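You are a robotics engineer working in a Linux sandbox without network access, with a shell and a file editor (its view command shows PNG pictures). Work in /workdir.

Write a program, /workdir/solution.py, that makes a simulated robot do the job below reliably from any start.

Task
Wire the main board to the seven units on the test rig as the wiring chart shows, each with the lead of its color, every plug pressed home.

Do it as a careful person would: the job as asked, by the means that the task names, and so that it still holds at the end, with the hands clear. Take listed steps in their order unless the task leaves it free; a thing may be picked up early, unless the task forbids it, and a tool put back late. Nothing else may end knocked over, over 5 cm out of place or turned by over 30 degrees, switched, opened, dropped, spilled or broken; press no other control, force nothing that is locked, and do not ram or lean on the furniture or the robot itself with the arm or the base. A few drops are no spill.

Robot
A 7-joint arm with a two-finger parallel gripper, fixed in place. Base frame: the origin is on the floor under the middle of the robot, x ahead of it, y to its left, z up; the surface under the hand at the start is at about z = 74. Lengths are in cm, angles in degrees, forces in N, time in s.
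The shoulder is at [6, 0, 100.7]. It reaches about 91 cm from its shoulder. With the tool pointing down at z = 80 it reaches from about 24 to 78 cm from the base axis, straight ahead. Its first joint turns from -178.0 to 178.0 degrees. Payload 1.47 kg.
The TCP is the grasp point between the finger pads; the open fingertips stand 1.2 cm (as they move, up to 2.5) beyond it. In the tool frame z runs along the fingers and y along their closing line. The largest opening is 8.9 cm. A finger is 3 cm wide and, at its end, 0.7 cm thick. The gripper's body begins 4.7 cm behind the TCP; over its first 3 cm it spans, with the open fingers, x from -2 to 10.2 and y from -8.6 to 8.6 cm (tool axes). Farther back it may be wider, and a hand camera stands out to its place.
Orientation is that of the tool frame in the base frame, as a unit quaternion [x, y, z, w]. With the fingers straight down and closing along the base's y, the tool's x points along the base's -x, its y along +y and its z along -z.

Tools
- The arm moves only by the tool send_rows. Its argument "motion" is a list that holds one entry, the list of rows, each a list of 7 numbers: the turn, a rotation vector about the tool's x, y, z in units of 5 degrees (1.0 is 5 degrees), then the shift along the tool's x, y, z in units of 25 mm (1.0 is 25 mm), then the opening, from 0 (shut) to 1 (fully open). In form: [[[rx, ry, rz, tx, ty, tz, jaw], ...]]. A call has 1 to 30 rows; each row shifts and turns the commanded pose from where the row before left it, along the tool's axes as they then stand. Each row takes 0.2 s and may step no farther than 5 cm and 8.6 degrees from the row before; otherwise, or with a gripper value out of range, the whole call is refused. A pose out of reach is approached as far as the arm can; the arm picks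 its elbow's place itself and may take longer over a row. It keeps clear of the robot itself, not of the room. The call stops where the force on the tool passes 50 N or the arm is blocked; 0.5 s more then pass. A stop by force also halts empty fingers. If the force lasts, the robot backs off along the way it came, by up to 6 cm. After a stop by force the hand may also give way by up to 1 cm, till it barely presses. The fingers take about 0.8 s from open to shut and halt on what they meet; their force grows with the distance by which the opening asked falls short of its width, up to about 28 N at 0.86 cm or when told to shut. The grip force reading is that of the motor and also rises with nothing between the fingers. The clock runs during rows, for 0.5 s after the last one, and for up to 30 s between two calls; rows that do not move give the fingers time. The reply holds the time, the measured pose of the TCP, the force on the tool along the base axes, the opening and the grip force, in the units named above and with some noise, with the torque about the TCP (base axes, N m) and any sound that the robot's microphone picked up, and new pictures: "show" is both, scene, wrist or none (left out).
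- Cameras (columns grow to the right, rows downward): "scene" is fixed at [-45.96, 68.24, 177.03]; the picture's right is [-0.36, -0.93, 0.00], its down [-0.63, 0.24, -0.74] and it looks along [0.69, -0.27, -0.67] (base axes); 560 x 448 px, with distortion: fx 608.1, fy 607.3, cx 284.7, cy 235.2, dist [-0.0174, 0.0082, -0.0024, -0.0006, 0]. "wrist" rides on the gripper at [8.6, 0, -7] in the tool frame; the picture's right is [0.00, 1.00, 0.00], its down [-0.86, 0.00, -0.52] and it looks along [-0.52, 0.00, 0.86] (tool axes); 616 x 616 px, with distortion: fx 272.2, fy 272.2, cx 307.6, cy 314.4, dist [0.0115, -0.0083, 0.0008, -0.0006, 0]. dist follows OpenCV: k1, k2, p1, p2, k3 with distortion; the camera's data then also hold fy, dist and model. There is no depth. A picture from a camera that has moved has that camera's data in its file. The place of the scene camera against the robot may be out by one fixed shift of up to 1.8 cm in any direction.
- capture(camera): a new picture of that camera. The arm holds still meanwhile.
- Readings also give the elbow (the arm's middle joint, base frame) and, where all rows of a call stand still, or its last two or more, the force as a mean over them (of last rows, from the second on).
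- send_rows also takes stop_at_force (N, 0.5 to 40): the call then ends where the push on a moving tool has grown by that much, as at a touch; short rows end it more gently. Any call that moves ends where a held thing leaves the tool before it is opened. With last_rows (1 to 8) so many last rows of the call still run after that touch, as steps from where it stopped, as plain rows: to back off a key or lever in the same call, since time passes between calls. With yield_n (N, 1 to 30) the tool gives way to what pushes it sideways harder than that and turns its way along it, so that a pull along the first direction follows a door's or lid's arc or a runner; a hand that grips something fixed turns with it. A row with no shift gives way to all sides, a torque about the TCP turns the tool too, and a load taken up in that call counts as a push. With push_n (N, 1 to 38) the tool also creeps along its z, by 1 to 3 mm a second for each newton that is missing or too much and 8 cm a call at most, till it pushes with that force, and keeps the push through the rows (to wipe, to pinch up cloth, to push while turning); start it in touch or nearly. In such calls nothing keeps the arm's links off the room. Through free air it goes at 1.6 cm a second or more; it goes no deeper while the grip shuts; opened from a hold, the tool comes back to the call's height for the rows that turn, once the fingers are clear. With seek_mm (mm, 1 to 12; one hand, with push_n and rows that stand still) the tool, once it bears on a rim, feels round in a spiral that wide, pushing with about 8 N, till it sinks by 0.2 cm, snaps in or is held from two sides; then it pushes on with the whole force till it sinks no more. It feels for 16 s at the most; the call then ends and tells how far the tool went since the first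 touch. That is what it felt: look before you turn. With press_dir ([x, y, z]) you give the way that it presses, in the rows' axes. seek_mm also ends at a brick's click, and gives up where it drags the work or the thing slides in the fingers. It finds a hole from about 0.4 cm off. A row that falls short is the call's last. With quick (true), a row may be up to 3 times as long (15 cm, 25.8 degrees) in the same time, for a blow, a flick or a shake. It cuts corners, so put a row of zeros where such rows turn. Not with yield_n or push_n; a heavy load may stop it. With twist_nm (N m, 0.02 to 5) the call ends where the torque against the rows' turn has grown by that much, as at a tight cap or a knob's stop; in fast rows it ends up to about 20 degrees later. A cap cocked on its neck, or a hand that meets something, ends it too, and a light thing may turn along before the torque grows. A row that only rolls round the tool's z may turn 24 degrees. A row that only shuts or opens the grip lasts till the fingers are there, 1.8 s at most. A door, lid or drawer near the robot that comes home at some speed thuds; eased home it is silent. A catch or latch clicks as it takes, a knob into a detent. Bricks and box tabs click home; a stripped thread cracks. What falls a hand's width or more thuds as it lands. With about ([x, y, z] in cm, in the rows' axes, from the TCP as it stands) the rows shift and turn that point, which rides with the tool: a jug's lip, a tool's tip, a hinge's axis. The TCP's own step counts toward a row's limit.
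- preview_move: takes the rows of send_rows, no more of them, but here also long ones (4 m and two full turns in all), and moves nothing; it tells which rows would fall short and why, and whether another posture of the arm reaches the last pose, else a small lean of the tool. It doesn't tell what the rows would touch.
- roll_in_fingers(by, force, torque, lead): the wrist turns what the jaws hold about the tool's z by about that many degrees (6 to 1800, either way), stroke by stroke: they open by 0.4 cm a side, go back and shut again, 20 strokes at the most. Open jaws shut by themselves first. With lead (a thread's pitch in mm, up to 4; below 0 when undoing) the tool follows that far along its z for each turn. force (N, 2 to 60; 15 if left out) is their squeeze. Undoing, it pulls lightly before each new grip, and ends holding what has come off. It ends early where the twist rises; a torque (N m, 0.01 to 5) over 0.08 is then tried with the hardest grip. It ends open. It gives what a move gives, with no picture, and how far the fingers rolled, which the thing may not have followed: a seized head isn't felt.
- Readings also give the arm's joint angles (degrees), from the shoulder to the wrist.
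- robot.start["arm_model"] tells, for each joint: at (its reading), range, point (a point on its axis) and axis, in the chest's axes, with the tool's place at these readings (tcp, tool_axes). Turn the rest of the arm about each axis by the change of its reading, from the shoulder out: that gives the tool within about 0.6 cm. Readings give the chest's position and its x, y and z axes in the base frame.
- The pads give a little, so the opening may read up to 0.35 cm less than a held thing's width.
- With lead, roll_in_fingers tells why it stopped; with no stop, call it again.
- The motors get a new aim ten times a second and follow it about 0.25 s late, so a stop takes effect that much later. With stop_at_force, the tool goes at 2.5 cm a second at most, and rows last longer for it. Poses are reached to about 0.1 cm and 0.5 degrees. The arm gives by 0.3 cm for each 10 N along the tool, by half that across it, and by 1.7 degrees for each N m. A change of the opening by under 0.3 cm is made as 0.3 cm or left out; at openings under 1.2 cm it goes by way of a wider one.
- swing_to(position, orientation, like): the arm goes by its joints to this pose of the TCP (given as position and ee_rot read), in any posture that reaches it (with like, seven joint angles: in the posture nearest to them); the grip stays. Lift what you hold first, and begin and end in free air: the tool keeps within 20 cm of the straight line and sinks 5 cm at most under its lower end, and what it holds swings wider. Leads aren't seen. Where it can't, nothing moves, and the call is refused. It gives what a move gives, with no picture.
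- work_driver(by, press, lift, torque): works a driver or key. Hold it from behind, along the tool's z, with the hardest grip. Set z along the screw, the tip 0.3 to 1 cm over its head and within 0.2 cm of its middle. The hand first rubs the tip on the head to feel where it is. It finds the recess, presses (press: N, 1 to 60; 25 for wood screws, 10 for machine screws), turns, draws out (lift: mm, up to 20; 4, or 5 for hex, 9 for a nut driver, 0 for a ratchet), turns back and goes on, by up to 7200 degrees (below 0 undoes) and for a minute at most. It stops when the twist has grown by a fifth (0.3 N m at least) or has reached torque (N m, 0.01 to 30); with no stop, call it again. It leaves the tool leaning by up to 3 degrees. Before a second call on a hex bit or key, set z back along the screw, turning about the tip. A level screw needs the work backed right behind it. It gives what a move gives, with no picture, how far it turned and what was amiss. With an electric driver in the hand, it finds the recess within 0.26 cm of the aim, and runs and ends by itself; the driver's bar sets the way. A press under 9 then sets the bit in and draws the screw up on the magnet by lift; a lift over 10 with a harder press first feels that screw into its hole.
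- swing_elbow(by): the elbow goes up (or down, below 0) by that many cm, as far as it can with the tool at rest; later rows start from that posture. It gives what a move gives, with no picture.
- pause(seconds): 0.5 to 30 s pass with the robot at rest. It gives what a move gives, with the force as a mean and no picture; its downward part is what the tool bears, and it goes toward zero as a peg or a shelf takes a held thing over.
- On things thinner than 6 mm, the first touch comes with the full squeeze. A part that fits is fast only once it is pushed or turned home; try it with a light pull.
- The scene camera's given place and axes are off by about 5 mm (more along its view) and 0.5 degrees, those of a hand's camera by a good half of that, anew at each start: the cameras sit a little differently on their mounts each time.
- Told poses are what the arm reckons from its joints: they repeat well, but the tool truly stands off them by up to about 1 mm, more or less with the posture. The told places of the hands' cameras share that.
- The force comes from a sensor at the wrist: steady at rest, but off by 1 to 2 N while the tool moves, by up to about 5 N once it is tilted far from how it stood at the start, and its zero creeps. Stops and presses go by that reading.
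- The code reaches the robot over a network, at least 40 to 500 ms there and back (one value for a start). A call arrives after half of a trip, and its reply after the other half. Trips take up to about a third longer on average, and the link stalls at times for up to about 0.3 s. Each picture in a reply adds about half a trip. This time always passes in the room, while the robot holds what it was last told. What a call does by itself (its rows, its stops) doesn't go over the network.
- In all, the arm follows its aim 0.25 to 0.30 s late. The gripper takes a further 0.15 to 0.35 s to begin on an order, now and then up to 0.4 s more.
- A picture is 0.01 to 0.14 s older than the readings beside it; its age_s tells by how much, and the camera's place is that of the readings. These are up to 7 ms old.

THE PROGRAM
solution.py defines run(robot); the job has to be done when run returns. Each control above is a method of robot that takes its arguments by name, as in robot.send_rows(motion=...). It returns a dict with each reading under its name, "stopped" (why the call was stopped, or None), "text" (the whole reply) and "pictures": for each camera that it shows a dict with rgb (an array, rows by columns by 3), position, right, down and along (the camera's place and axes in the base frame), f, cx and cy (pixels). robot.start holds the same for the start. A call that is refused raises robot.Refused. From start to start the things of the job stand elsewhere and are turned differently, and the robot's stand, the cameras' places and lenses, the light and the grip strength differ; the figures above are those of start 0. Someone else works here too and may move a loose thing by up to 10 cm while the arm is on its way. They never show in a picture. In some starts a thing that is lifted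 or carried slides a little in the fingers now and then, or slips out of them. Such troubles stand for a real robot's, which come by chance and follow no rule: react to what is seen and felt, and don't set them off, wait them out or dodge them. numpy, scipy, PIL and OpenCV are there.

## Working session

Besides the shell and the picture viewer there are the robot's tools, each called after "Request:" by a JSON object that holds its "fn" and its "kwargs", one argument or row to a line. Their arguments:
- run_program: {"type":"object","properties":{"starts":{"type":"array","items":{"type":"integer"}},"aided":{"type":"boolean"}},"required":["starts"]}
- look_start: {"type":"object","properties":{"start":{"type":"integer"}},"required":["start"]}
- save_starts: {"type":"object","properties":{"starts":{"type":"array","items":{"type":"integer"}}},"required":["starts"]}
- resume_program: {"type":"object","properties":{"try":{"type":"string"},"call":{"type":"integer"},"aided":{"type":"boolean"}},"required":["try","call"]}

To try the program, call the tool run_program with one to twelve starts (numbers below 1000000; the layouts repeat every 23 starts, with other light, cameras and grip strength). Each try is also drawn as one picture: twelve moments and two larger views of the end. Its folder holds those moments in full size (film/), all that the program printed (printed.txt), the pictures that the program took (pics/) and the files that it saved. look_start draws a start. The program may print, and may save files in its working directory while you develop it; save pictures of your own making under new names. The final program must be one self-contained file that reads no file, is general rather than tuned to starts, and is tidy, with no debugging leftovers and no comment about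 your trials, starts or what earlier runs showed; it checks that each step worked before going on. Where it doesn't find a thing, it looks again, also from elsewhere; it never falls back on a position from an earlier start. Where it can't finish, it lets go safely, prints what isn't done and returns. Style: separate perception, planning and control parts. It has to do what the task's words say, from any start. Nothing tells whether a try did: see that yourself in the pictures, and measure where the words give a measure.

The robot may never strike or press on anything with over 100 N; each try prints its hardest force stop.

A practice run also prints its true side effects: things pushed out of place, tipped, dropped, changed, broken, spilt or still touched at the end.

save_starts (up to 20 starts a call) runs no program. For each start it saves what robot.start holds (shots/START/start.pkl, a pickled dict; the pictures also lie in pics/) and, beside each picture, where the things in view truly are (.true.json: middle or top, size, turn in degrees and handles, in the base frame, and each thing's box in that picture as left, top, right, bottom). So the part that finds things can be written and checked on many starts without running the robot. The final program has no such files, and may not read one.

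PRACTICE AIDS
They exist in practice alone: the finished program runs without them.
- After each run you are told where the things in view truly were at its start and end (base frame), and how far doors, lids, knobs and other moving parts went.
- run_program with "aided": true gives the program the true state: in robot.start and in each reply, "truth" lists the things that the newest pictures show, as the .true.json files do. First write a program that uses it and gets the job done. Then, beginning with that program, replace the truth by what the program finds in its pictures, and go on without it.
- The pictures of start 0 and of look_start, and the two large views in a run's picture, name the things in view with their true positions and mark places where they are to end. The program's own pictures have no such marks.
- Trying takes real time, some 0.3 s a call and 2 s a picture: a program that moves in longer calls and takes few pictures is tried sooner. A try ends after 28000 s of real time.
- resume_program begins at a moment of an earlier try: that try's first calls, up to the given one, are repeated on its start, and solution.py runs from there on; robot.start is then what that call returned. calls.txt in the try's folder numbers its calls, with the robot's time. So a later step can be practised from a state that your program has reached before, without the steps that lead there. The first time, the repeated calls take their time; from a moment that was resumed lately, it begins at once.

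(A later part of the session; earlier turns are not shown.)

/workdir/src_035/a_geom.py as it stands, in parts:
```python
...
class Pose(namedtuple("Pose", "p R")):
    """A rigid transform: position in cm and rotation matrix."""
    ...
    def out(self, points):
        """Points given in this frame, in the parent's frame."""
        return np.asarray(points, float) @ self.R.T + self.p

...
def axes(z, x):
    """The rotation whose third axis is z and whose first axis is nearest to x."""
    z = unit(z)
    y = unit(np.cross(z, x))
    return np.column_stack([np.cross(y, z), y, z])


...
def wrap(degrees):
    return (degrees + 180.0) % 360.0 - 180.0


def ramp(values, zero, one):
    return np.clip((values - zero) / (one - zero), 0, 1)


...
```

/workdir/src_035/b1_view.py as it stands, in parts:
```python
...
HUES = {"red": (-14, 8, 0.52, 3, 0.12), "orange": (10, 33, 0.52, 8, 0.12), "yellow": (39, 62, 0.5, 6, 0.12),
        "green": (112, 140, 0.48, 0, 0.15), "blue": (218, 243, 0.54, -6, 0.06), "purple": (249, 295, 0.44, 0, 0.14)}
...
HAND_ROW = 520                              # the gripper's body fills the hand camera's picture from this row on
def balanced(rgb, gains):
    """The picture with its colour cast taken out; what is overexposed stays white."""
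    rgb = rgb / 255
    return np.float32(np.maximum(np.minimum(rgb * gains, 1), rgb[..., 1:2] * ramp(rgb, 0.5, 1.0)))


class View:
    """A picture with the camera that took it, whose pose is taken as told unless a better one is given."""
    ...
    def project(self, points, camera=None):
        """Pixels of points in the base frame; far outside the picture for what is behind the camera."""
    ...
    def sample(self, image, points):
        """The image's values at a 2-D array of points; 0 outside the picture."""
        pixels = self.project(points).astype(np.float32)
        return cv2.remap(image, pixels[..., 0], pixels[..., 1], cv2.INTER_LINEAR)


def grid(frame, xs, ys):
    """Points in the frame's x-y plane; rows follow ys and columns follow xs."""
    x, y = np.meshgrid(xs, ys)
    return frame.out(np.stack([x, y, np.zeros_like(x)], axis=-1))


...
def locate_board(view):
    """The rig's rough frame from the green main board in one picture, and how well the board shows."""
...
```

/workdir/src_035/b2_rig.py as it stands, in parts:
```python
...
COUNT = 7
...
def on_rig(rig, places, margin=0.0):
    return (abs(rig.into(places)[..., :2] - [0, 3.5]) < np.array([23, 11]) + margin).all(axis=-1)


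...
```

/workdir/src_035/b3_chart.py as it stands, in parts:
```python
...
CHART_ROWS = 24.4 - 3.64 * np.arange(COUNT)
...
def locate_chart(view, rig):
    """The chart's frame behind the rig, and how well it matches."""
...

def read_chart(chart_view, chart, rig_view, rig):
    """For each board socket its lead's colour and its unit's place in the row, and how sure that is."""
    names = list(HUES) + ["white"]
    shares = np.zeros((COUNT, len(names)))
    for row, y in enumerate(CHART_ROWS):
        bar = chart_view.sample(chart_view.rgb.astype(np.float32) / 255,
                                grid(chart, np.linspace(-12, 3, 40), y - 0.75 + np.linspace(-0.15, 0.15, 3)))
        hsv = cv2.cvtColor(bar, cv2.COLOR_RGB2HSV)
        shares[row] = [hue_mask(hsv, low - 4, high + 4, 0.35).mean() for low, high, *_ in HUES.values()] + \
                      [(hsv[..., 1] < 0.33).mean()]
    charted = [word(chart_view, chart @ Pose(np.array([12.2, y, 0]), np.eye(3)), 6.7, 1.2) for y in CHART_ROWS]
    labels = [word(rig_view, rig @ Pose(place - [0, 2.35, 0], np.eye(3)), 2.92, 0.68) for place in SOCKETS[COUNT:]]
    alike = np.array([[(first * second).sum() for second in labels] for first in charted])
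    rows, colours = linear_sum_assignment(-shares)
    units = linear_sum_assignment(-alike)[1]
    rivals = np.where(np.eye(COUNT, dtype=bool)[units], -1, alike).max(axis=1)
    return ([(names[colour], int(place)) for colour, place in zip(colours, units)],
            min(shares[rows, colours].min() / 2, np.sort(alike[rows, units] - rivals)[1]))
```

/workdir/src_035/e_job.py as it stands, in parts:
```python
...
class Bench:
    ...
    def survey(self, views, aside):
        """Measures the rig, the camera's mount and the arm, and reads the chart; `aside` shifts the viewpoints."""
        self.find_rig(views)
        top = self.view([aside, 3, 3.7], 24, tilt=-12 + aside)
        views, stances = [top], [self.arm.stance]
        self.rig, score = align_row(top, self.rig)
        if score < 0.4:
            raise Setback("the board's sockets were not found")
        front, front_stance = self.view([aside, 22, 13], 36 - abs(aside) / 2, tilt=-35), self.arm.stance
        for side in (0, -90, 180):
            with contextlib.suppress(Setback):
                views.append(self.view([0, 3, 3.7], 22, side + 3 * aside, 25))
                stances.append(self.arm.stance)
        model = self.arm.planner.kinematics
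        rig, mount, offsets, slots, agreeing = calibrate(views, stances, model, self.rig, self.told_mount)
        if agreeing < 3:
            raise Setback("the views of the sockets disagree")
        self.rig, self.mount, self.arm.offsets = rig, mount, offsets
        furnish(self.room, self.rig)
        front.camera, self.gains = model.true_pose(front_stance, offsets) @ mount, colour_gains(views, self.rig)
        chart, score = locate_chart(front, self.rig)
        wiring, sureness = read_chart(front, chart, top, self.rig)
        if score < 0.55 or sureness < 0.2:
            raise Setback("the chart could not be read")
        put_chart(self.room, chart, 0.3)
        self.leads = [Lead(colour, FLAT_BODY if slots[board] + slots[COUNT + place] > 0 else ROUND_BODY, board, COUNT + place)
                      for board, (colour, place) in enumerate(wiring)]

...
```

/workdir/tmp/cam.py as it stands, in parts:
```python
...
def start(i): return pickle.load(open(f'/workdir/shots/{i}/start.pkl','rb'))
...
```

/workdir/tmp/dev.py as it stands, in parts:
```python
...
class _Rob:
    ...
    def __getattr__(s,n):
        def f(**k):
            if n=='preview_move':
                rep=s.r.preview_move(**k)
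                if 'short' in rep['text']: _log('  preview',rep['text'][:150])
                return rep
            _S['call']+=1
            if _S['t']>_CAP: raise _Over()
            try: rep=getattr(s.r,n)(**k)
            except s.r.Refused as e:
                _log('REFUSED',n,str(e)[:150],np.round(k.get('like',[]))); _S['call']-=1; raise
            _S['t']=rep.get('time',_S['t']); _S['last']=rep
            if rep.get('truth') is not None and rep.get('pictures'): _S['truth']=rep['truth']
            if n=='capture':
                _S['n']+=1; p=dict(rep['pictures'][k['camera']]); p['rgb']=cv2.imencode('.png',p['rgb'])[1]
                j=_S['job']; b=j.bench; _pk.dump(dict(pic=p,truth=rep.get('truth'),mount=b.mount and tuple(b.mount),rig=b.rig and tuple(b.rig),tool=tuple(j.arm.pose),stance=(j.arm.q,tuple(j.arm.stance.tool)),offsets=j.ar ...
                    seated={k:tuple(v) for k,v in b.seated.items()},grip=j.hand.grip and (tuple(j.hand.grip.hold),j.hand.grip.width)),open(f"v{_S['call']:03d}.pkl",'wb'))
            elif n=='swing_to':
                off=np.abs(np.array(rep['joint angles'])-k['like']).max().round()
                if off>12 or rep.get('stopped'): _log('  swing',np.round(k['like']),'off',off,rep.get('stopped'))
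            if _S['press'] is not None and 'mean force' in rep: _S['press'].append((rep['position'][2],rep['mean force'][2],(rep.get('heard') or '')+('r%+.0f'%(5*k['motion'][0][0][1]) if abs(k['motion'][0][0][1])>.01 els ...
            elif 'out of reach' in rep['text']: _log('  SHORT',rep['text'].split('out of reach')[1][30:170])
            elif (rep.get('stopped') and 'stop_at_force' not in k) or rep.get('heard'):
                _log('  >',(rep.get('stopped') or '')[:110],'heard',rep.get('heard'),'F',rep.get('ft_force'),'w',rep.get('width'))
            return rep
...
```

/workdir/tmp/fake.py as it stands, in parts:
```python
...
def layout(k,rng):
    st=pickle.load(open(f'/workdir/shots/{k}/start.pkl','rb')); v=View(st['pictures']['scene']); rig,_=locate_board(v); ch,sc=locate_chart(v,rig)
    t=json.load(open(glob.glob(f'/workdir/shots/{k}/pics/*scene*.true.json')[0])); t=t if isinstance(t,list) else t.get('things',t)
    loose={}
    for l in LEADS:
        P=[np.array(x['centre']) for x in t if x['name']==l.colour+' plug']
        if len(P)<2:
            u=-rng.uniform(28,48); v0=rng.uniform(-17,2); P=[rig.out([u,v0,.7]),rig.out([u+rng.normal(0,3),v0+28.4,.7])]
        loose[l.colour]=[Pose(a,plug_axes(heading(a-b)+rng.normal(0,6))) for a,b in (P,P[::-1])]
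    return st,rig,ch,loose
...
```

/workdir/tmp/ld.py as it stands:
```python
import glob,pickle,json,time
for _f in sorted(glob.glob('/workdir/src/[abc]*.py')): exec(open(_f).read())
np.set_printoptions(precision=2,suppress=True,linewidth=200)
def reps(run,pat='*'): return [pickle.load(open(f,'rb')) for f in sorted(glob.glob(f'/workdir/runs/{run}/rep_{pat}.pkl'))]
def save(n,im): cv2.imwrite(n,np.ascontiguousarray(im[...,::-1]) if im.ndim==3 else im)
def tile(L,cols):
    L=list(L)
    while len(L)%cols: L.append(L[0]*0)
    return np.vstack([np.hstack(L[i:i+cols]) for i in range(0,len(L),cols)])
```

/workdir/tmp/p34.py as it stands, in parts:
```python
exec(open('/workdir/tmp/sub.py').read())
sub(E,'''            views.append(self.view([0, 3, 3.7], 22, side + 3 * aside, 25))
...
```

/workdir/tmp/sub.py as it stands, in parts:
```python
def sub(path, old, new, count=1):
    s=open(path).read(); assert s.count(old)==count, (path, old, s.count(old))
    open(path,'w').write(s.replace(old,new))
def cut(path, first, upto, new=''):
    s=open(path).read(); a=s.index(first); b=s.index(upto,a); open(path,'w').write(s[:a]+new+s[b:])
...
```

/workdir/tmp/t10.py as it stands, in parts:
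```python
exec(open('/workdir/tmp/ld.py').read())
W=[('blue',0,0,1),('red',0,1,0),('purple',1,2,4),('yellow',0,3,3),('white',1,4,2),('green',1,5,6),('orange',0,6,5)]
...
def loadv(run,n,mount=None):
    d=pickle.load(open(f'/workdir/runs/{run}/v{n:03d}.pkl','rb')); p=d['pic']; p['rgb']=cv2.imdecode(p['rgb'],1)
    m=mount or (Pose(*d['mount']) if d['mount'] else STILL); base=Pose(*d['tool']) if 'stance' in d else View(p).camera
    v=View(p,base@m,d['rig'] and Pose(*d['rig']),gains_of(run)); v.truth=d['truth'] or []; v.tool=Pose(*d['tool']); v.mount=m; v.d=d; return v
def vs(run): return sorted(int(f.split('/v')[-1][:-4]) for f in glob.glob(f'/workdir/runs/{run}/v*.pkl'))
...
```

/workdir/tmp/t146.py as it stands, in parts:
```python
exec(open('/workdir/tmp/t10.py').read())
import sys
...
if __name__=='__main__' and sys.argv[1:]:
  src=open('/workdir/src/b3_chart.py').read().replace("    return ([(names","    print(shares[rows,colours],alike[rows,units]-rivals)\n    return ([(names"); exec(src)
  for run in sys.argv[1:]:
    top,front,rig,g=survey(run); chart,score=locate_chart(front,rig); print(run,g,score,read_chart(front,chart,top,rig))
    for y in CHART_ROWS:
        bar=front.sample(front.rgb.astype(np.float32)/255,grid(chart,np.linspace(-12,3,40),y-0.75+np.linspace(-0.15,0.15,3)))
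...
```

View /workdir/tmp/a.png

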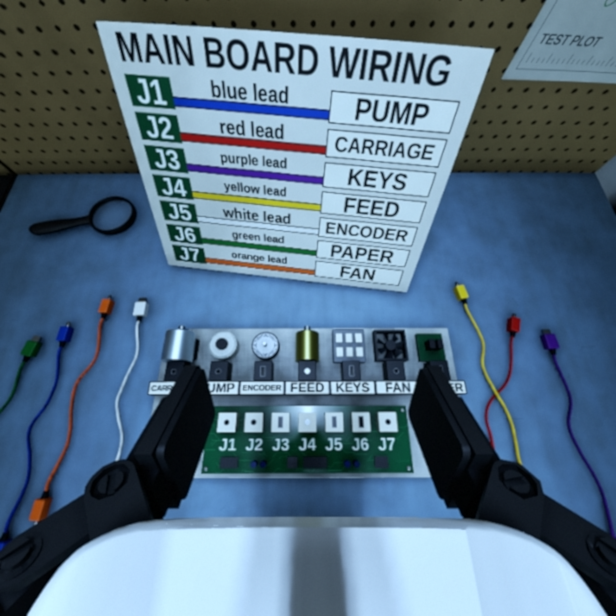

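```bash
cd /workdir && cat > tmp/p.py <<'E'
exec(open('/workdir/tmp/sub.py').read())
B3='/workdir/src/b3_chart.py'
cut(B3,"def read_chart","    charted = [word",'''def read_chart(chart_view, chart, rig_view, rig, gains):
    """For each board socket its lead's colour and its unit's place in the row, and how sure that is."""
    names, image = list(HUES) + ["white"], cv2.cvtColor(balanced(chart_view.rgb, gains), cv2.COLOR_RGB2HSV)
    shares = np.zeros((COUNT, len(names)))
    for row, y in enumerate(CHART_ROWS):
        bar = chart_view.project(grid(chart, np.linspace(-12, 3, 40), y - 0.75 + np.linspace(-0.15, 0.15, 3)))
        hue, saturation, _ = np.moveaxis(cv2.remap(image, np.float32(bar), None, cv2.INTER_NEAREST), 2, 0)
        shares[row] = [np.mean((saturation > 0.35) * ramp(abs(wrap(hue - (low + high) / 2)), 50, 0))
                       for low, high, *_ in HUES.values()] + [np.mean(saturation <= 0.35)]
''')
sub(E,"read_chart(front, chart, top, self.rig)","read_chart(front, chart, top, self.rig, self.gains)")
E
python tmp/p.py; sed -i 's/read_chart(front,chart,top,rig))/read_chart(front,chart,top,rig,g)[1])/; s/^    for y in CHART_ROWS:/    for y in []:/' tmp/t146.py; python tmp/t146.py $(ls runs | grep -E '^03[345]_start') 2>&1 | paste - - | cut -c1-200; ls shots | tr '\n' ' '
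```

```text
[0.87 0.89 0.95 0.98 1.   0.94 0.98] [0.56 0.8  0.28 0.67 0.74 0.52 0.75]	033_start71 [1.   1.   0.99] 0.79327303 0.4368912875652313
[0.86 0.9  0.96 0.92 1.   0.93 0.99] [0.55 0.7  0.65 0.69 0.74 0.58 0.75]	033_start76 [1.05 1.   0.97] 0.823169 0.42841336131095886
[0.87 0.91 0.93 0.89 1.   0.89 0.96] [0.55 0.79 0.76 0.35 0.73 0.54 0.74]	034_start58 [1.01 1.   0.99] 0.8114699 0.43468016386032104
[0.88 0.91 0.92 0.98 1.   0.87 0.99] [0.6  0.86 0.31 0.67 0.75 0.51 0.73]	034_start59 [1.   1.   0.94] 0.80208933 0.4332541823387146
[0.87 0.9  0.98 0.93 1.   0.96 0.97] [0.57 0.78 0.29 0.7  0.77 0.51 0.78]	034_start60 [0.92 1.   1.08] 0.75546974 0.43358293175697327
[0.87 0.91 0.92 0.96 1.   0.89 0.98] [0.54 0.84 0.69 0.71 0.69 0.49 0.79]	034_start61 [1.03 1.   0.98] 0.83613753 0.43550822138786316
[0.87 0.92 0.91 0.97 1.   0.88 0.99] [0.62 0.82 0.33 0.68 0.76 0.51 0.72]	034_start62 [0.99 1.   1.01] 0.7795988 0.43669593334198
[0.87 0.92 0.89 0.96 1.   0.88 0.97] [0.57 0.68 0.67 0.67 0.72 0.52 0.78]	034_start63 [1.02 1.   0.99] 0.80619675 0.43534666299819946
[0.86 0.92 0.91 0.96 1.   0.86 0.99] [0.57 0.8  0.29 0.68 0.8  0.54 0.73]	034_start64 [1.02 1.   0.93] 0.80877596 0.43017011880874634
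[0.86 0.89 0.96 0.95 1.   0.95 0.98] [0.53 0.87 0.29 0.66 0.71 0.51 0.77]	034_start65 [1.   1.   1.02] 0.77939665 0.42859745025634766
[0.86 0.91 0.94 0.94 1.   0.9  0.97] [0.54 0.83 0.7  0.67 0.75 0.52 0.77]	034_start66 [1.02 1.   0.99] 0.7989215 0.4306872487068176
[0.85 0.9  0.94 0.98 1.   0.9  0.98] [0.58 0.78 0.72 0.65 0.75 0.53 0.76]	034_start67 [1.06 1.   0.92] 0.8286672 0.4243606626987457
[0.88 0.9  0.98 0.94 1.   0.93 0.96] [0.55 0.67 0.72 0.7  0.75 0.52 0.75]	034_start68 [0.97 1.   1.03] 0.80216193 0.43758925795555115
[0.86 0.89 0.97 0.94 1.   0.95 0.99] [0.54 0.87 0.29 0.67 0.75 0.53 0.77]	034_start93 [1.   1.   1.01] 0.8087212 0.42899590730667114
[0.86 0.9  0.92 0.96 1.   0.91 0.99] [0.57 0.86 0.25 0.69 0.74 0.52 0.75]	035_start115 [1.02 1.   0.96] 0.82758844 0.4300283193588257
[0.88 0.9  0.96 0.97 1.   0.88 0.97] [0.54 0.77 0.67 0.7  0.76 0.49 0.76]	035_start117 [1.   1.   1.02] 0.81334805 0.43979787826538086
[0.86 0.9  0.96 0.99 1.   0.93 0.99] [0.55 0.83 0.68 0.67 0.79 0.56 0.74]	035_start118 [1.06 1.   0.94] 0.81020695 0.4305727779865265
[0.88 0.91 0.95 0.97 1.   0.92 0.97] [0.57 0.84 0.72 0.68 0.78 0.55 0.75]	035_start119 [0.98 1.   0.98] 0.78999066 0.44207409024238586
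[0.87 0.93 0.84 0.99 1.   0.78 0.96] [0.57 0.76 0.24 0.67 0.72 0.51 0.72]	035_start120 [1.2  1.   0.85] 0.8225131 0.39227211475372314
[0.87 0.89 0.97 0.98 1.   0.95 0.99] [0.54 0.82 0.67 0.68 0.67 0.51 0.8 ]	035_start121 [0.99 1.   1.02] 0.81009775 0.4325694441795349
[0.85 0.88 0.99 0.92 1.   0.95 0.93] [0.54 0.86 0.69 0.67 0.81 0.53 0.75]	035_start123 [0.99 1.   1.05] 0.8025186 0.4271267056465149
[0.87 0.9  0.94 0.94 1.   0.93 0.99] [0.56 0.79 0.66 0.69 0.76 0.54 0.77]	035_start124 [1.   1.   0.96] 0.802771 0.43270143866539
[0.83 0.9  0.95 0.95 1.   0.89 0.95] [0.55 0.81 0.29 0.69 0.8  0.53 0.75]	035_start125 [1.01 1.   0.96] 0.8069576 0.4172391891479492
[0.86 0.91 0.95 0.99 1.   0.89 0.98] [0.56 0.73 0.68 0.7  0.76 0.56 0.76]	035_start126 [1.09 1.   0.93] 0.8119184 0.4302285313606262
[0.86 0.91 0.94 0.95 1.   0.87 0.96] [0.6  0.87 0.74 0.65 0.79 0.55 0.75]	035_start128 [1.03 1.   0.99] 0.810629 0.43068987131118774
[0.89 0.91 0.89 0.98 1.   0.94 0.96] [0.54 0.82 0.67 0.68 0.74 0.54 0.72]	035_start134 [1.   1.   0.97] 0.81431586 0.4450158476829529
0 1 10 11 12 13 14 15 16 17 18 19 2 20 21 22 3 4 5 6 7 71 8 9 
```

Request:
{"fn": "save_starts", "kwargs": {
  "starts": [200,201,202,203,204,205,206,207,208,209,210,211,212,213,214,215,216,217,218,219]
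}}

```text
shots/200: start.pkl, pics/000_scene.true.json, pics/000_wrist.true.json
shots/201: start.pkl, pics/000_scene.true.json, pics/000_wrist.true.json
shots/202: start.pkl, pics/000_scene.true.json, pics/000_wrist.true.json
shots/203: start.pkl, pics/000_scene.true.json, pics/000_wrist.true.json
shots/204: start.pkl, pics/000_scene.true.json, pics/000_wrist.true.json
shots/205: start.pkl, pics/000_scene.true.json, pics/000_wrist.true.json
shots/206: start.pkl, pics/000_scene.true.json, pics/000_wrist.true.json
shots/207: start.pkl, pics/000_scene.true.json, pics/000_wrist.true.json
shots/208: start.pkl, pics/000_scene.true.json, pics/000_wrist.true.json
shots/209: start.pkl, pics/000_scene.true.json, pics/000_wrist.true.json
shots/210: start.pkl, pics/000_scene.true.json, pics/000_wrist.true.json
shots/211: start.pkl, pics/000_scene.true.json, pics/000_wrist.true.json
shots/212: start.pkl, pics/000_scene.true.json, pics/000_wrist.true.json
shots/213: start.pkl, pics/000_scene.true.json, pics/000_wrist.true.json
shots/214: start.pkl, pics/000_scene.true.json, pics/000_wrist.true.json
shots/215: start.pkl, pics/000_scene.true.json, pics/000_wrist.true.json
shots/216: start.pkl, pics/000_scene.true.json, pics/000_wrist.true.json
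shots/217: start.pkl, pics/000_scene.true.json, pics/000_wrist.true.json
shots/218: start.pkl, pics/000_scene.true.json, pics/000_wrist.true.json
shots/219: start.pkl, pics/000_scene.true.json, pics/000_wrist.true.json
```

```bash
cd /workdir && cat > tmp/t147.py <<'E'
exec(open('/workdir/tmp/ld.py').read())
import sys
L=[]
for k in sys.argv[1:]:
    st=pickle.load(open(f'/workdir/shots/{k}/start.pkl','rb')); w=st['pictures']['wrist']['rgb']; s=View(st['pictures']['scene']); rig,sc=locate_board(s); v=View(st['pictures']['wrist'])
    pts=grid(rig,np.arange(-45.,46),np.arange(-17.,15)); c=v.sample(np.float32(w[:HAND_ROW]),pts)[~on_rig(rig,pts,2)]; lit=c[c.min(axis=1)>25]
    m=np.median(lit,axis=0) if len(lit) else np.ones(3)
    g=np.float32(w).mean(2); noise=np.median(abs(g-cv2.medianBlur(g,3))[100:500]); 
    print(k,int(k)%23,'board %.2f'%sc,'chart %.2f'%locate_chart(s,rig)[1],m.round(),(np.array([.79,1,1.16])/(m/m[1])).round(2),'noise %.2f'%noise)
    im=cv2.resize(w,(280,280),interpolation=cv2.INTER_AREA); cv2.putText(im,k,(3,16),0,.6,(255,255,0),2); L.append(im)
save('tmp/a.png',tile(L,5))
E
python tmp/t147.py $(seq 200 219)
```

```text
200 16 board 0.50 chart 0.87 [ 62.  80. 101.] [1.02 1.   0.92] noise 0.67
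201 17 board 0.47 chart 0.83 [ 94. 115. 135.] [0.96 1.   0.99] noise 0.33
202 18 board 0.44 chart 0.85 [ 95. 111. 124.] [0.92 1.   1.04] noise 0.67
203 19 board 0.48 chart 0.86 [ 92. 115. 140.] [0.99 1.   0.95] noise 0.33
204 20 board 0.54 chart 0.84 [121. 142. 151.] [0.92 1.   1.09] noise 0.33
205 21 board 0.43 chart 0.80 [ 82. 111. 136.] [1.07 1.   0.95] noise 0.67
206 22 board 0.51 chart 0.81 [ 92. 104. 111.] [0.89 1.   1.09] noise 0.67
207 0 board 0.49 chart 0.85 [ 83. 106. 128.] [1.   1.   0.96] noise 0.67
208 1 board 0.56 chart 0.85 [120. 155. 184.] [1.02 1.   0.98] noise 0.33
209 2 board 0.48 chart 0.84 [ 86. 100. 112.] [0.92 1.   1.04] noise 1.00
210 3 board 0.58 chart 0.83 [ 97. 120. 135.] [0.97 1.   1.03] noise 0.33
211 4 board 0.45 chart 0.58 [ 83. 110. 138.] [1.04 1.   0.92] noise 0.33
212 5 board 0.50 chart 0.56 [ 81. 100. 113.] [0.97 1.   1.02] noise 0.33
213 6 board 0.19 chart 0.44 [ 92. 113. 131.] [0.97 1.   1.01] noise 1.00
214 7 board 0.55 chart 0.85 [ 89. 124. 156.] [1.1  1.   0.92] noise 0.67
215 8 board 0.53 chart 0.79 [171. 202. 216.] [0.93 1.   1.09] noise 0.33
216 9 board 0.31 chart 0.80 [102. 127. 148.] [0.99 1.   1.  ] noise 0.33
217 10 board 0.47 chart 0.85 [ 84. 102. 111.] [0.96 1.   1.06] noise 0.67
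218 11 board 0.52 chart 0.86 [106. 139. 164.] [1.04 1.   0.98] noise 0.67
219 12 board 0.53 chart 0.86 [110. 128. 145.] [0.92 1.   1.02] noise 1.00
```

View /workdir/tmp/a.png

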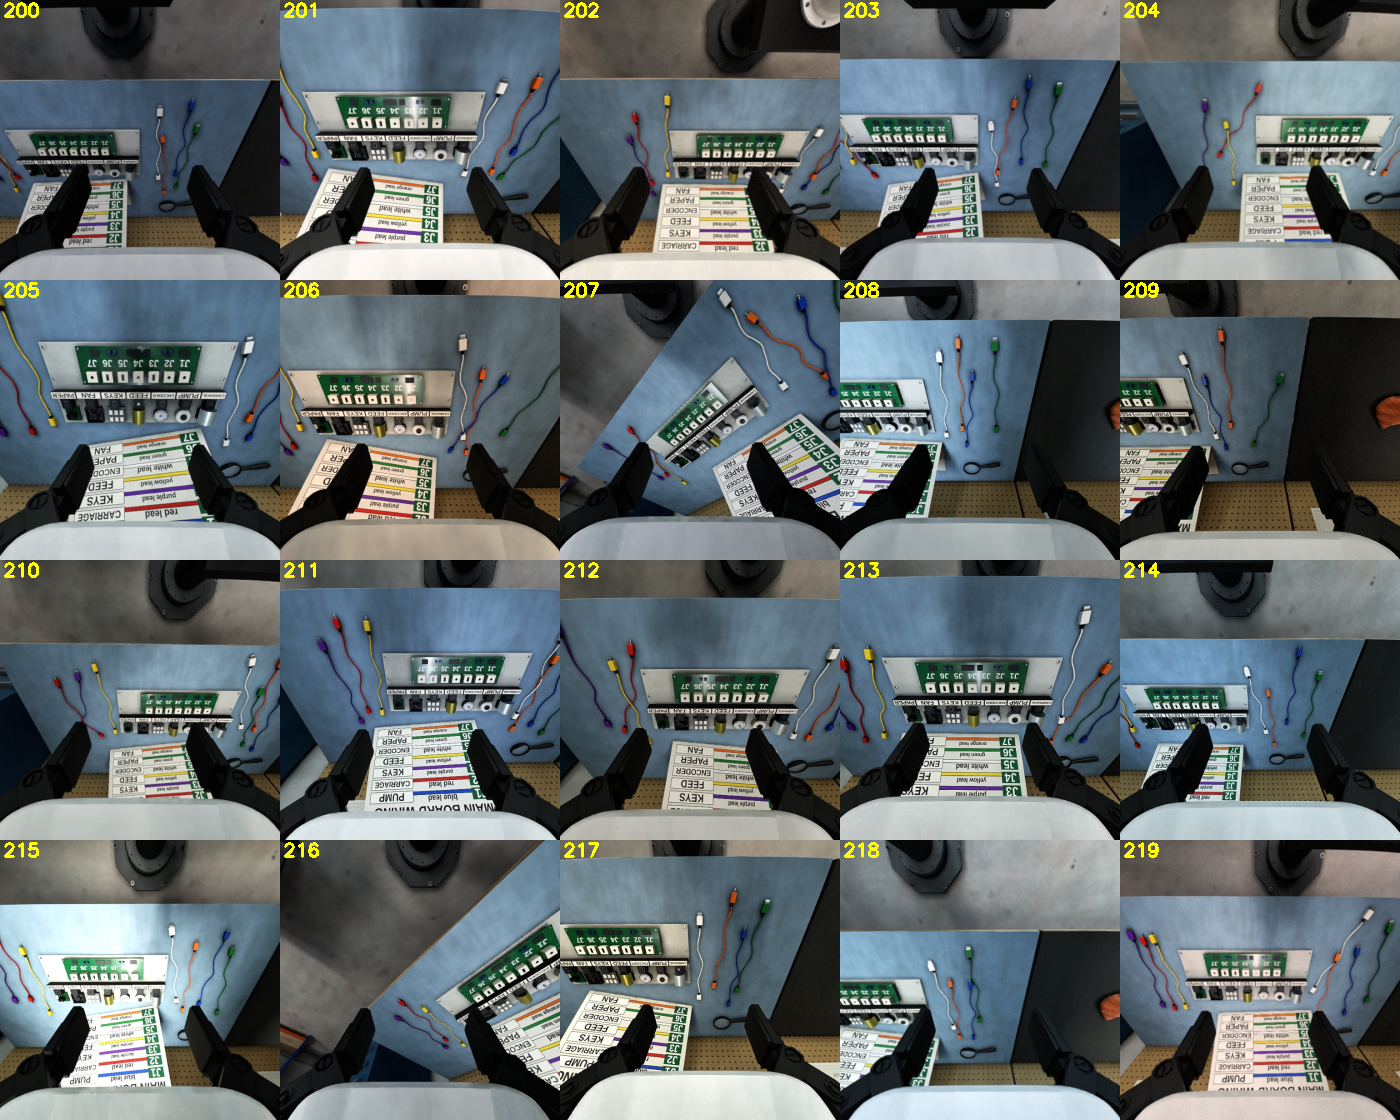

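```bash
cd /workdir && r(){ awk -F'[][ ]' -v a=$2 -v b=$3 '$2>=a && $2<=b' runs/035_start$1/log.txt | grep -v scan | cut -c1-${4:-190}; echo; }; r 124 28 70; r 124 245 520 130; r 134 240 480 130
```

```text
[34 60s]   inspect white [-21.6 -12.7   0.6] [-61.  -0.   0.] h 0.0 
[42 71s]   grasped lean 68 w 1.8 open 3.4 tipx -0.45 width 1.78 N 27.5 
[42 71s] SETBACK carry the arm finds no way on with the plug w 1.78 q [ 79.  66. -26.  69.   4. 115. 158.]
[49 81s] == connect_board white
[59 94s]   inspect white [-21.5 -12.7   0.6] [-60.  -0.   0.] h 0.0 
[69 107s]   grasped lean 53 w 1.8 open 3.4 tipx -0.43 width 1.78 N 28.3 

[250 430s] == connect_board purple
[256 443s]   inspect purple [38.3 17.7  0.6] [90. -0.  0.] h 0.0 
[267 462s]   grasped lean 68 w 1.8 open 3.4 tipx -0.48 width 1.78 N 27.6 
[268 464s]   > stopped in row 5: the held thing left the tool; the commanded pose is now the measured one heard None F [-0.5, -0.7
[268 464s] SETBACK carry the arm was stopped: stopped in row 5: the held thing left the tool; the commanded pose is now the measur
[273 470s] == connect_board purple
[282 483s]   inspect purple [38.3 17.9  0.6] [90. -0.  0.] h 0.0 
[290 495s]   grasped lean 60 w 1.8 open 3.4 tipx -0.47 width 1.78 N 28.0 
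[290 495s] == lay_down purple
[291 498s]   > stopped in row 6: the held thing left the tool; the commanded pose is now the measured one heard None F [-0.2, -0.4
[291 498s] SETBACK carry the arm was stopped: stopped in row 6: the held thing left the tool; the commanded pose is now the measur
[296 505s] == connect_board purple
[306 516s]   inspect purple [ 39.5 -10.    0.6] [-85.  -0.   0.] h 0.0 
[314 527s]   grasped lean 0 w 1.8 open 3.4 tipx -0.41 width 1.78 N 27.8 
[314 527s] == lay_down purple
[321 551s]   carried side 180 w 1.78 
[327 563s] == connect_board purple
[337 578s]   inspect purple [ 15.5 -13.1   0.6] [ 4. -0.  0.] h 0.0 
[345 588s]   grasped lean 68 w 1.8 open 3.4 tipx -0.45 width 1.78 N 27.9 
[351 608s]   carried side 180 w 1.78 
[369 637s]    press 0.92/0 0.76/3 0.67/6 0.63/9 0.45/11 0.40/13 -0.02/11snap -0.02/15 -0.03/20 -0.06/22
[369 637s]   HOME off [0.02 0.01 0.03]
[373 647s] == connect_other_end purple
[381 659s]   inspect purple [ 10.7 -11.7   2.2] [171.  82.  37.] h 0.0 
[389 672s]   grasped lean 68 w 1.8 open 3.4 tipx -0.99 width 1.78 N 28.0 
[392 678s]   carried side 0 w 1.78 
[406 701s]    press 1.18/0 1.11/3 1.11/6 1.09/11 1.08/14 1.08/17
[417 715s]    press 1.15/0 1.08/4 1.08/7 1.07/11 1.07/14 1.07/18
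[426 727s]    press 1.19/0 1.09/3 1.08/7 1.08/10 1.08/14 1.07/18
[435 740s]    press 1.11/0 1.10/3 1.09/8 1.09/11 1.09/15 1.09/17
[444 752s]    press 1.17/-0 1.09/3 1.08/8 1.08/11 1.07/13 1.07/17
[454 767s]    press 1.22/0 1.10/3 1.09/7 1.09/10 1.08/13 1.08/16 1.07/20
[463 779s]    press 1.19/0 1.08/4 1.08/7 1.07/11 1.06/14 1.06/17
[472 792s]    press 1.18/0 1.10/4 1.10/7 1.10/11 1.09/14 1.09/18
[483 806s]    press 1.17/-0 1.08/3 1.08/7 1.08/10 1.07/14 1.07/17
[492 818s]    press 1.19/-0 1.08/2 1.07/6 1.07/10 1.06/13 1.06/17
[501 831s]    press 1.22/0 1.09/3 1.09/7 1.09/9 1.08/13 1.08/16
[510 844s]    press 1.17/0 1.10/3 1.09/6 1.08/10 1.08/13 1.07/16

[245 422s]   inspect purple [36.3 14.7  0.6] [105.  -0.   0.] h 0.0 
[255 434s]   grasped lean 60 w 1.8 open 3.4 tipx -0.41 width 1.79 N 28.0 
[255 434s] == lay_down purple
[261 452s]   carried side 180 w 1.79 
[267 463s] == connect_board purple
[278 479s]   inspect purple [-13.  -13.6   0.9] [177.  14.  -0.] h 0.0 
[286 492s]   grasped lean 68 w 1.8 open 3.4 tipx -0.82 width 1.84 N 27.8 
[286 492s] SETBACK carry the arm finds no way on with the plug w 1.84 q [  63.  -66. -111.  139.  -24.   58. -108.]
[289 497s] == connect_board purple
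[298 511s]   inspect purple [-12.9 -13.5   0.9] [175.  14.  -0.] h 0.0 
[306 521s]   grasped lean 53 w 1.8 open 3.4 tipx -0.96 width 1.79 N 27.8 
[311 535s]   carried side 180 w 1.79 
[327 560s]    press 0.91/0 0.78/3 0.66/7 0.47/10 0.42/14 0.02/14snap 0.00/16 -0.01/21
[327 560s]   HOME off [-0.02 -0.01 -0.01]
[332 572s] == connect_other_end purple
[340 584s]   inspect purple [12.  -9.6  1.5] [-96.   5.  91.] h 0.5 
[351 602s]   grasped lean 47 w 1.2 open 2.8 tipx -0.65 width 1.2 N 27.4 
[354 607s]   carried side -90 w 1.2 
[367 628s]    press 0.94/1 0.91/4 0.90/9 0.89/14 0.89/18
[377 641s]    press 0.93/1 0.93/6 0.92/10 0.91/16 0.90/19
[385 652s]    press 0.95/1 0.89/5 0.87/10 0.86/14 0.85/18
[393 663s]    press 0.91/0 0.88/6 0.87/10 0.86/13 0.87/18
[401 674s]    press 0.91/0 0.90/5 0.89/9 0.88/13 0.85/19
[409 685s]    press 0.92/1 0.87/6 0.86/11 0.85/14 0.84/20
[417 696s]    press 0.93/1 0.84/6 0.83/11 0.82/15 0.81/19
[425 707s]    press 0.93/2 0.93/7 0.92/11 0.91/16 0.90/20
[432 716s]    press 0.90/2 0.90/8 0.89/14 0.87/17
[442 729s]    press 1.00/1 0.81/3 0.80/9 0.80/13 0.78/17
[450 740s]    press 0.91/1 0.86/5 0.84/8 0.83/13 0.81/16
[458 751s]    press 0.90/1 0.89/7 0.88/11 0.87/15 0.86/19
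[470 768s]    press 0.94/0 0.79/3 0.66/7 0.62/10 0.46/13 0.39/16 0.02/13snap 0.01/17 -0.00/21
[470 768s]   HOME off [ 0.4  -0.02 -0.03]
[475 781s] == connect_board yellow
```

```bash
cd /workdir && r(){ awk -F'[][ ]' -v a=$2 -v b=$3 '$2>=a && $2<=b' runs/035_start$1/log.txt | grep -v -E "scan|  press" | cut -c1-${4:-190}; echo; }; r 126 20 720 150; r 118 295 330; r 118 575 600; r 121 535 565
```

```text
[21 42s] calibrate [(12, 0.19), (8, 0.12), (13, 0.24), (9, 0.43)] edge -0.17 0.30 agree 4
[21 42s] rig [59.73 -9.01 74.  ] -90.1 mount [-0.05 -0.14  0.31] [-0.    0.48  0.2 ] dq [-0.    0.06 -0.03 -0.03  0.03 -0.01 -0.01] grip None b1 r0 p4
[27 61s] == connect_board white
[35 79s]   inspect white [-27.7 -11.8   0.6] [-80.  -0.   0.] h 0.0 
[43 93s]   grasped lean 20 w 1.8 open 3.4 tipx -0.42 width 1.8 N 27.6 
[43 93s] == lay_down white
[49 115s]   carried side 180 w 1.8 
[57 130s] == connect_board white
[67 151s]   inspect white [-13.  -13.5   0.8] [-176.   12.    0.] h 0.0 
[78 171s]   grasped lean 68 w 1.8 open 3.4 tipx -0.73 width 1.8 N 27.7 
[84 193s]   carried side 0 w 1.8 
[102 228s]   HOME off [0.05 0.03 0.08]
[106 239s] == connect_other_end white
[114 254s]   inspect white [-11.5  -9.4   1.2] [-81.  19.  90.] h 0.0 
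[122 275s]   grasped lean 58 w 1.2 open 2.8 tipx -1.17 width 1.2 N 28.2 
[125 281s]   carried side -90 w 1.2 
[143 316s]   HOME off [ 0.01 -0.01 -0.03]
[148 330s] == connect_board green
[155 344s]   inspect green [-39.9 -16.    0.6] [-82.  -0.   0.] h 0.0 
[155 344s]   no grip
[161 354s]   inspect green [-39.9 -16.    0.6] [-82.  -0.   0.] h 0.0 
[172 377s]   grasped lean 20 w 1.8 open 3.4 tipx -0.37 width 1.8 N 28.0 
[172 377s] == lay_down green
[178 400s]   carried side 180 w 1.8 
[184 413s] == connect_board green
[194 434s]   inspect green [-12.9 -13.6   0.9] [-175.   16.   -0.] h 0.0 
[205 458s]   grasped lean 68 w 1.8 open 3.4 tipx -0.85 width 1.84 N 28.5 
[211 480s]   carried side 0 w 1.8 
[229 516s]   HOME off [0.04 0.02 0.11]
[233 528s] == connect_other_end green
[241 543s]   inspect green [-10.3 -13.7   0.9] [-119.   17.   -0.] h 0.0 
[249 559s]   grasped lean 57 w 1.8 open 3.4 tipx -0.82 width 1.8 N 27.6 
[252 567s]   carried side 180 w 1.8 
[271 604s]   HOME off [ 0.07 -0.01  0.09]
[276 618s] == connect_board purple
[284 633s]   inspect purple [ 36.6 -15.6   0.6] [-85.  -0.   0.] h 0.0 
[292 646s]   grasped lean 20 w 1.8 open 3.4 tipx -0.41 width 1.8 N 27.5 
[292 646s] == lay_down purple
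[299 673s]   carried side 180 w 1.8 
[305 687s] == connect_board purple
[316 708s]   inspect purple [-13.1 -13.5   0.9] [-178.   15.   -0.] h 0.0 
[324 726s]   grasped lean 68 w 1.8 open 3.4 tipx -0.79 width 1.8 N 27.4 
[329 741s]   carried side 180 w 1.8 
[347 776s]   HOME off [ 0.05 -0.05  0.01]
[351 789s] == connect_other_end purple
[359 803s]   inspect purple [ 13.6 -12.4   0.9] [-68.  17.   0.] h 0.0 
[359 803s]   no grip
[370 827s]   grasped lean 20 w 1.8 open 3.4 tipx -0.85 width 1.8 N 28.3 
[370 827s] == lay_down purple
[373 832s]   carried side -63 w 1.8 
[376 839s] == connect_other_end purple
[384 854s]   inspect purple [  3.1 -13.8   0.8] [-121.   12.   -0.] h 0.0 
[395 880s]   grasped lean 66 w 1.8 open 3.4 tipx -0.25 width 1.92 N 27.8 
[395 880s] SETBACK connect_other_end the flat purple plug sits askew in the fingers w 1.92 q [  9.  70. -56.  73.  45. 119. 151.]
[398 886s] == connect_other_end purple
[406 901s]   inspect purple [  3.1 -14.    0.7] [-119.    7.   -0.] h 0.0 
[418 928s]   grasped lean 65 w 1.8 open 2.3 tipx -0.29 width 1.92 N 28.2 
[418 928s] SETBACK connect_other_end the flat purple plug sits askew in the fingers w 1.92 q [  3.  66. -40.  69.  30. 117. 153.]
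[421 934s] == connect_other_end purple
[429 948s]   inspect purple [  3.3 -15.5   0.9] [-113.   16.   -0.] h 0.0 
[440 972s]   grasped lean 20 w 1.8 open 3.4 tipx -0.90 width 1.8 N 28.5 
[440 972s] == lay_down purple
[443 978s]   carried side 243 w 1.8 
[446 985s] == connect_other_end purple
[452 995s]   inspect purple [-10.1 -13.7   0.6] [-158.   -0.    0.] h 0.0 
[457 1011s]   FELT [ -8.3 -12.9   3.1] [-0.03 -0.08  0.6 ] [ 0.1 -1.5 -0.5]
[459 1013s] SETBACK grasp something is in the way of the purple plug w 3.4 q [ 114.  -65. -128.  101.    2.   82. -129.]
[461 1016s] == connect_other_end purple
[468 1031s]   inspect purple [ -9.5 -13.8   0.6] [-156.   -0.    0.] h 0.0 
[478 1055s]   grasped lean 65 w 1.8 open 3.4 tipx -0.38 width 1.84 N 27.4 
[482 1067s]   carried side 0 w 1.84 
[501 1103s]   HOME off [ 0.02 -0.01 -0.03]
[506 1116s] == connect_board yellow
[514 1131s]   inspect yellow [31.1 10.8  0.7] [80. -0.  0.] h 0.0 
[525 1154s]   grasped lean 68 w 1.4 open 3.0 tipx -0.51 width 1.4 N 27.7 
[531 1176s]   carried side -90 w 1.4 
[550 1212s]   HOME off [ 0.03  0.02 -0.04]
[554 1224s] == connect_other_end yellow
[562 1241s]   inspect yellow [-13.1  -8.4   1.4] [-101.   28.  136.] h 0.0 
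[570 1255s] SETBACK grasp the fingers did not close squarely on the yellow plug w 1.92 q [ -51.   70.   70.   91.  -40.   92. -155.]
[573 1260s] == connect_other_end yellow
[575 1266s]   swing [ 36.   0.   6. 122. 131. -58.   1.] off 42.0 None
[583 1281s]   inspect yellow [-13.   -8.4   1.4] [-96.  28. 109.] h 0.0 
[593 1300s]   grasped lean 62 w 1.4 open 3.0 tipx -0.48 width 1.44 N 27.9 
[596 1306s]   carried side -90 w 1.44 
[634 1375s]   HOME off [ 0.14  0.01 -0.01]
[643 1396s] == connect_board red
[655 1421s] SETBACK inspect the arm finds no pose from which to look w 2.2 q [ 112.  -45. -117.   87.  -64.   47.   43.]
[660 1430s] == connect_board red
[663 1434s] SETBACK inspect the arm finds no pose from which to look w 2.2 q [ 65. -59. -90.  98. -47.  53. -22.]
[667 1441s] == connect_board red
[677 1457s]   inspect red [31.2 -7.6  0.7] [-78.   0.  90.] h 0.0 
[688 1482s]   grasped lean 20 w 1.4 open 3.0 tipx -0.64 width 1.4 N 27.9 
[688 1482s] == lay_down red
[695 1508s]   carried side 180 w 1.4 
[701 1521s] == connect_board red
[713 1542s]   inspect red [ 15.3 -13.3   0.7] [ 1. -0. 90.] h 0.0 

[300 537s]   inspect yellow [25.  13.2  0.7] [96. -0.  0.] h 0.0 
[308 552s]   FELT [25.4 11.3  4.5] [-0.01 -0.12  1.47] [ 1.7 -0.3  2.5]
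[310 553s] SETBACK grasp something is in the way of the yellow plug w 2.96 q [ -84.   73.   61.   96.   34.    4. -108.]
[315 559s] == connect_board yellow
[330 579s]   inspect yellow [25.1 13.2  0.7] [97. -0. 90.] h 0.0 

[578 1011s]   inspect blue [ 3.7 -9.8  1.1] [-103.   15. -101.] h 0.0 
[586 1028s]   FELT [ 4.5 -8.3  4.4] [ 0.1  -0.28  1.01] [1.5 0.2 3.7]
[588 1029s] SETBACK grasp something is in the way of the blue plug w 3.0 q [ -75.   75.   78.   91.  -54.  106. -163.]
[590 1032s] == connect_other_end blue
[598 1046s]   inspect blue [ 3.7 -9.7  1.2] [ -99.   18. -168.] h 0.0 

[540 949s]   inspect blue [ 3.6 -9.5  1.1] [-106.   15.   78.] h 0.0 
[548 965s]   FELT [ 4.4 -7.9  4.1] [ 0.4  -0.29  0.63] [1.8 0.1 4.5]
[550 966s] SETBACK grasp something is in the way of the blue plug w 3.0 q [  95.  -72. -102.  103.  -53.  102. -161.]
[552 970s] == connect_other_end blue
[559 979s]   inspect blue [ 3.6 -9.5  1.1] [-102.   22.    2.] h 0.0 
```

```bash
cd /workdir && for s in 115 117 118 119 121 123 124 125 126 128 134; do echo $s $(grep "check" runs/035_start$s/log.txt | tail -1 | cut -c1-170) $(tail -1 runs/035_start$s/log.txt | grep -o snap | wc -l) $(tail -1 runs/035_start$s/log.txt | grep -o pop | wc -l); done; cat > tmp/t148.py <<'E'
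exec(open('/workdir/tmp/t10.py').read())
import sys
L=[]
for run in sys.argv[1:]:
    v=loadv(run,vs(run)[-2]); pts=grid(Pose(v.rig.out([0,3.4,4.5]),axes(v.camera.p-v.rig.out([0,3.4,4.5]),v.rig.R[:,0])),np.arange(-20,24,.066),np.arange(8,-8,-.066))
    im=v.sample(v.rgb,pts).copy(); cv2.putText(im,run[4:],(3,16),0,.6,(255,255,0),2); L.append(im)
save('tmp/a.png',tile(L,2))
E
python tmp/t148.py 035_start{115,117,118,119,121,123,124,125,126,128,134}
```

```text
115 [703 1233s] check blJ 0.8 blU 0.8 reJ 0.9 reU 0.7 puJ 0.8 puU 0.6 yeJ 0.8 yeU 0.3 whJ 0.4 whU 0.4 grJ 0.7 grU 0.6 orJ 0.6 orU 0.7 | out [] 14 0
117 [754 1319s] check blJ 0.8 blU 0.6 reJ 0.8 reU 0.7 puJ 0.6 puU 0.7 yeJ 0.4 yeU 0.3 whJ 0.4 whU 0.3 grJ 0.4 grU 0.9 orJ 0.7 orU 0.5 | out [] 14 0
118 [747 1305s] check blJ 0.9 blU 0.7 reJ 0.9 reU 0.5 puJ 0.8 puU 0.6 yeJ 0.8 yeU 0.4 whJ 0.5 whU 0.6 grJ 0.8 grU 0.7 orJ 0.9 orU 0.6 | out [] 14 0
119 [727 1524s] check blJ 0.9 blU 0.8 reJ 0.9 reU 0.8 puJ 0.8 puU 0.7 yeJ 0.8 yeU 0.5 whJ 0.5 whU 0.4 grJ 0.8 grU 0.6 orJ 0.9 orU 0.5 | out [] 14 0
121 [715 1245s] check blJ 0.8 blU 0.8 reJ 0.9 reU 0.8 puJ 0.8 puU 0.6 yeJ 0.9 yeU 0.3 whJ 0.4 whU 0.5 grJ 0.8 grU 0.7 orJ 0.6 orU 0.5 | out [] 14 0
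123 [688 1309s] check blJ 0.8 blU 0.8 reJ 0.8 reU 0.6 puJ 0.8 puU 0.4 yeJ 0.9 yeU 0.4 whJ 0.4 whU 0.3 grJ 0.8 grU 0.8 orJ 0.9 orU 0.7 | out [] 14 0
124 [922 1566s] check blJ 0.8 blU 0.7 reJ 0.8 reU 0.7 puJ 0.8 puU 0.8 yeJ 0.8 yeU 0.2 whJ 0.4 whU 0.1 grJ 0.7 grU 0.5 orJ 0.9 orU 0.5 | out [] 14 0
125 [698 1290s] check blJ 0.9 blU 0.7 reJ 0.9 reU 0.6 puJ 0.8 puU 0.6 yeJ 0.9 yeU 0.4 whJ 0.5 whU 0.6 grJ 0.8 grU 0.6 orJ 0.9 orU 0.6 | out [] 14 0
126 [1005 2172s] check blJ 0.9 blU 0.8 reJ 0.9 reU 0.6 puJ 0.8 puU 0.6 yeJ 0.6 yeU 0.4 whJ 0.7 whU 0.4 grJ 0.7 grU 0.9 orJ 0.8 orU 0.8 | out [] 14 0
128 [731 1304s] check blJ 0.9 blU 0.8 reJ 0.9 reU 0.9 puJ 0.8 puU 0.5 yeJ 0.9 yeU 0.3 whJ 0.5 whU 0.5 grJ 0.8 grU 0.8 orJ 0.6 orU 0.7 | out [] 14 0
134 [902 1512s] check blJ 0.8 blU 0.5 reJ 0.8 reU 0.6 puJ 0.5 puU 0.5 yeJ 0.5 yeU 0.7 whJ 0.3 whU 0.3 grJ 0.5 grU 0.8 orJ 0.8 orU 0.5 | out [] 14 0
```

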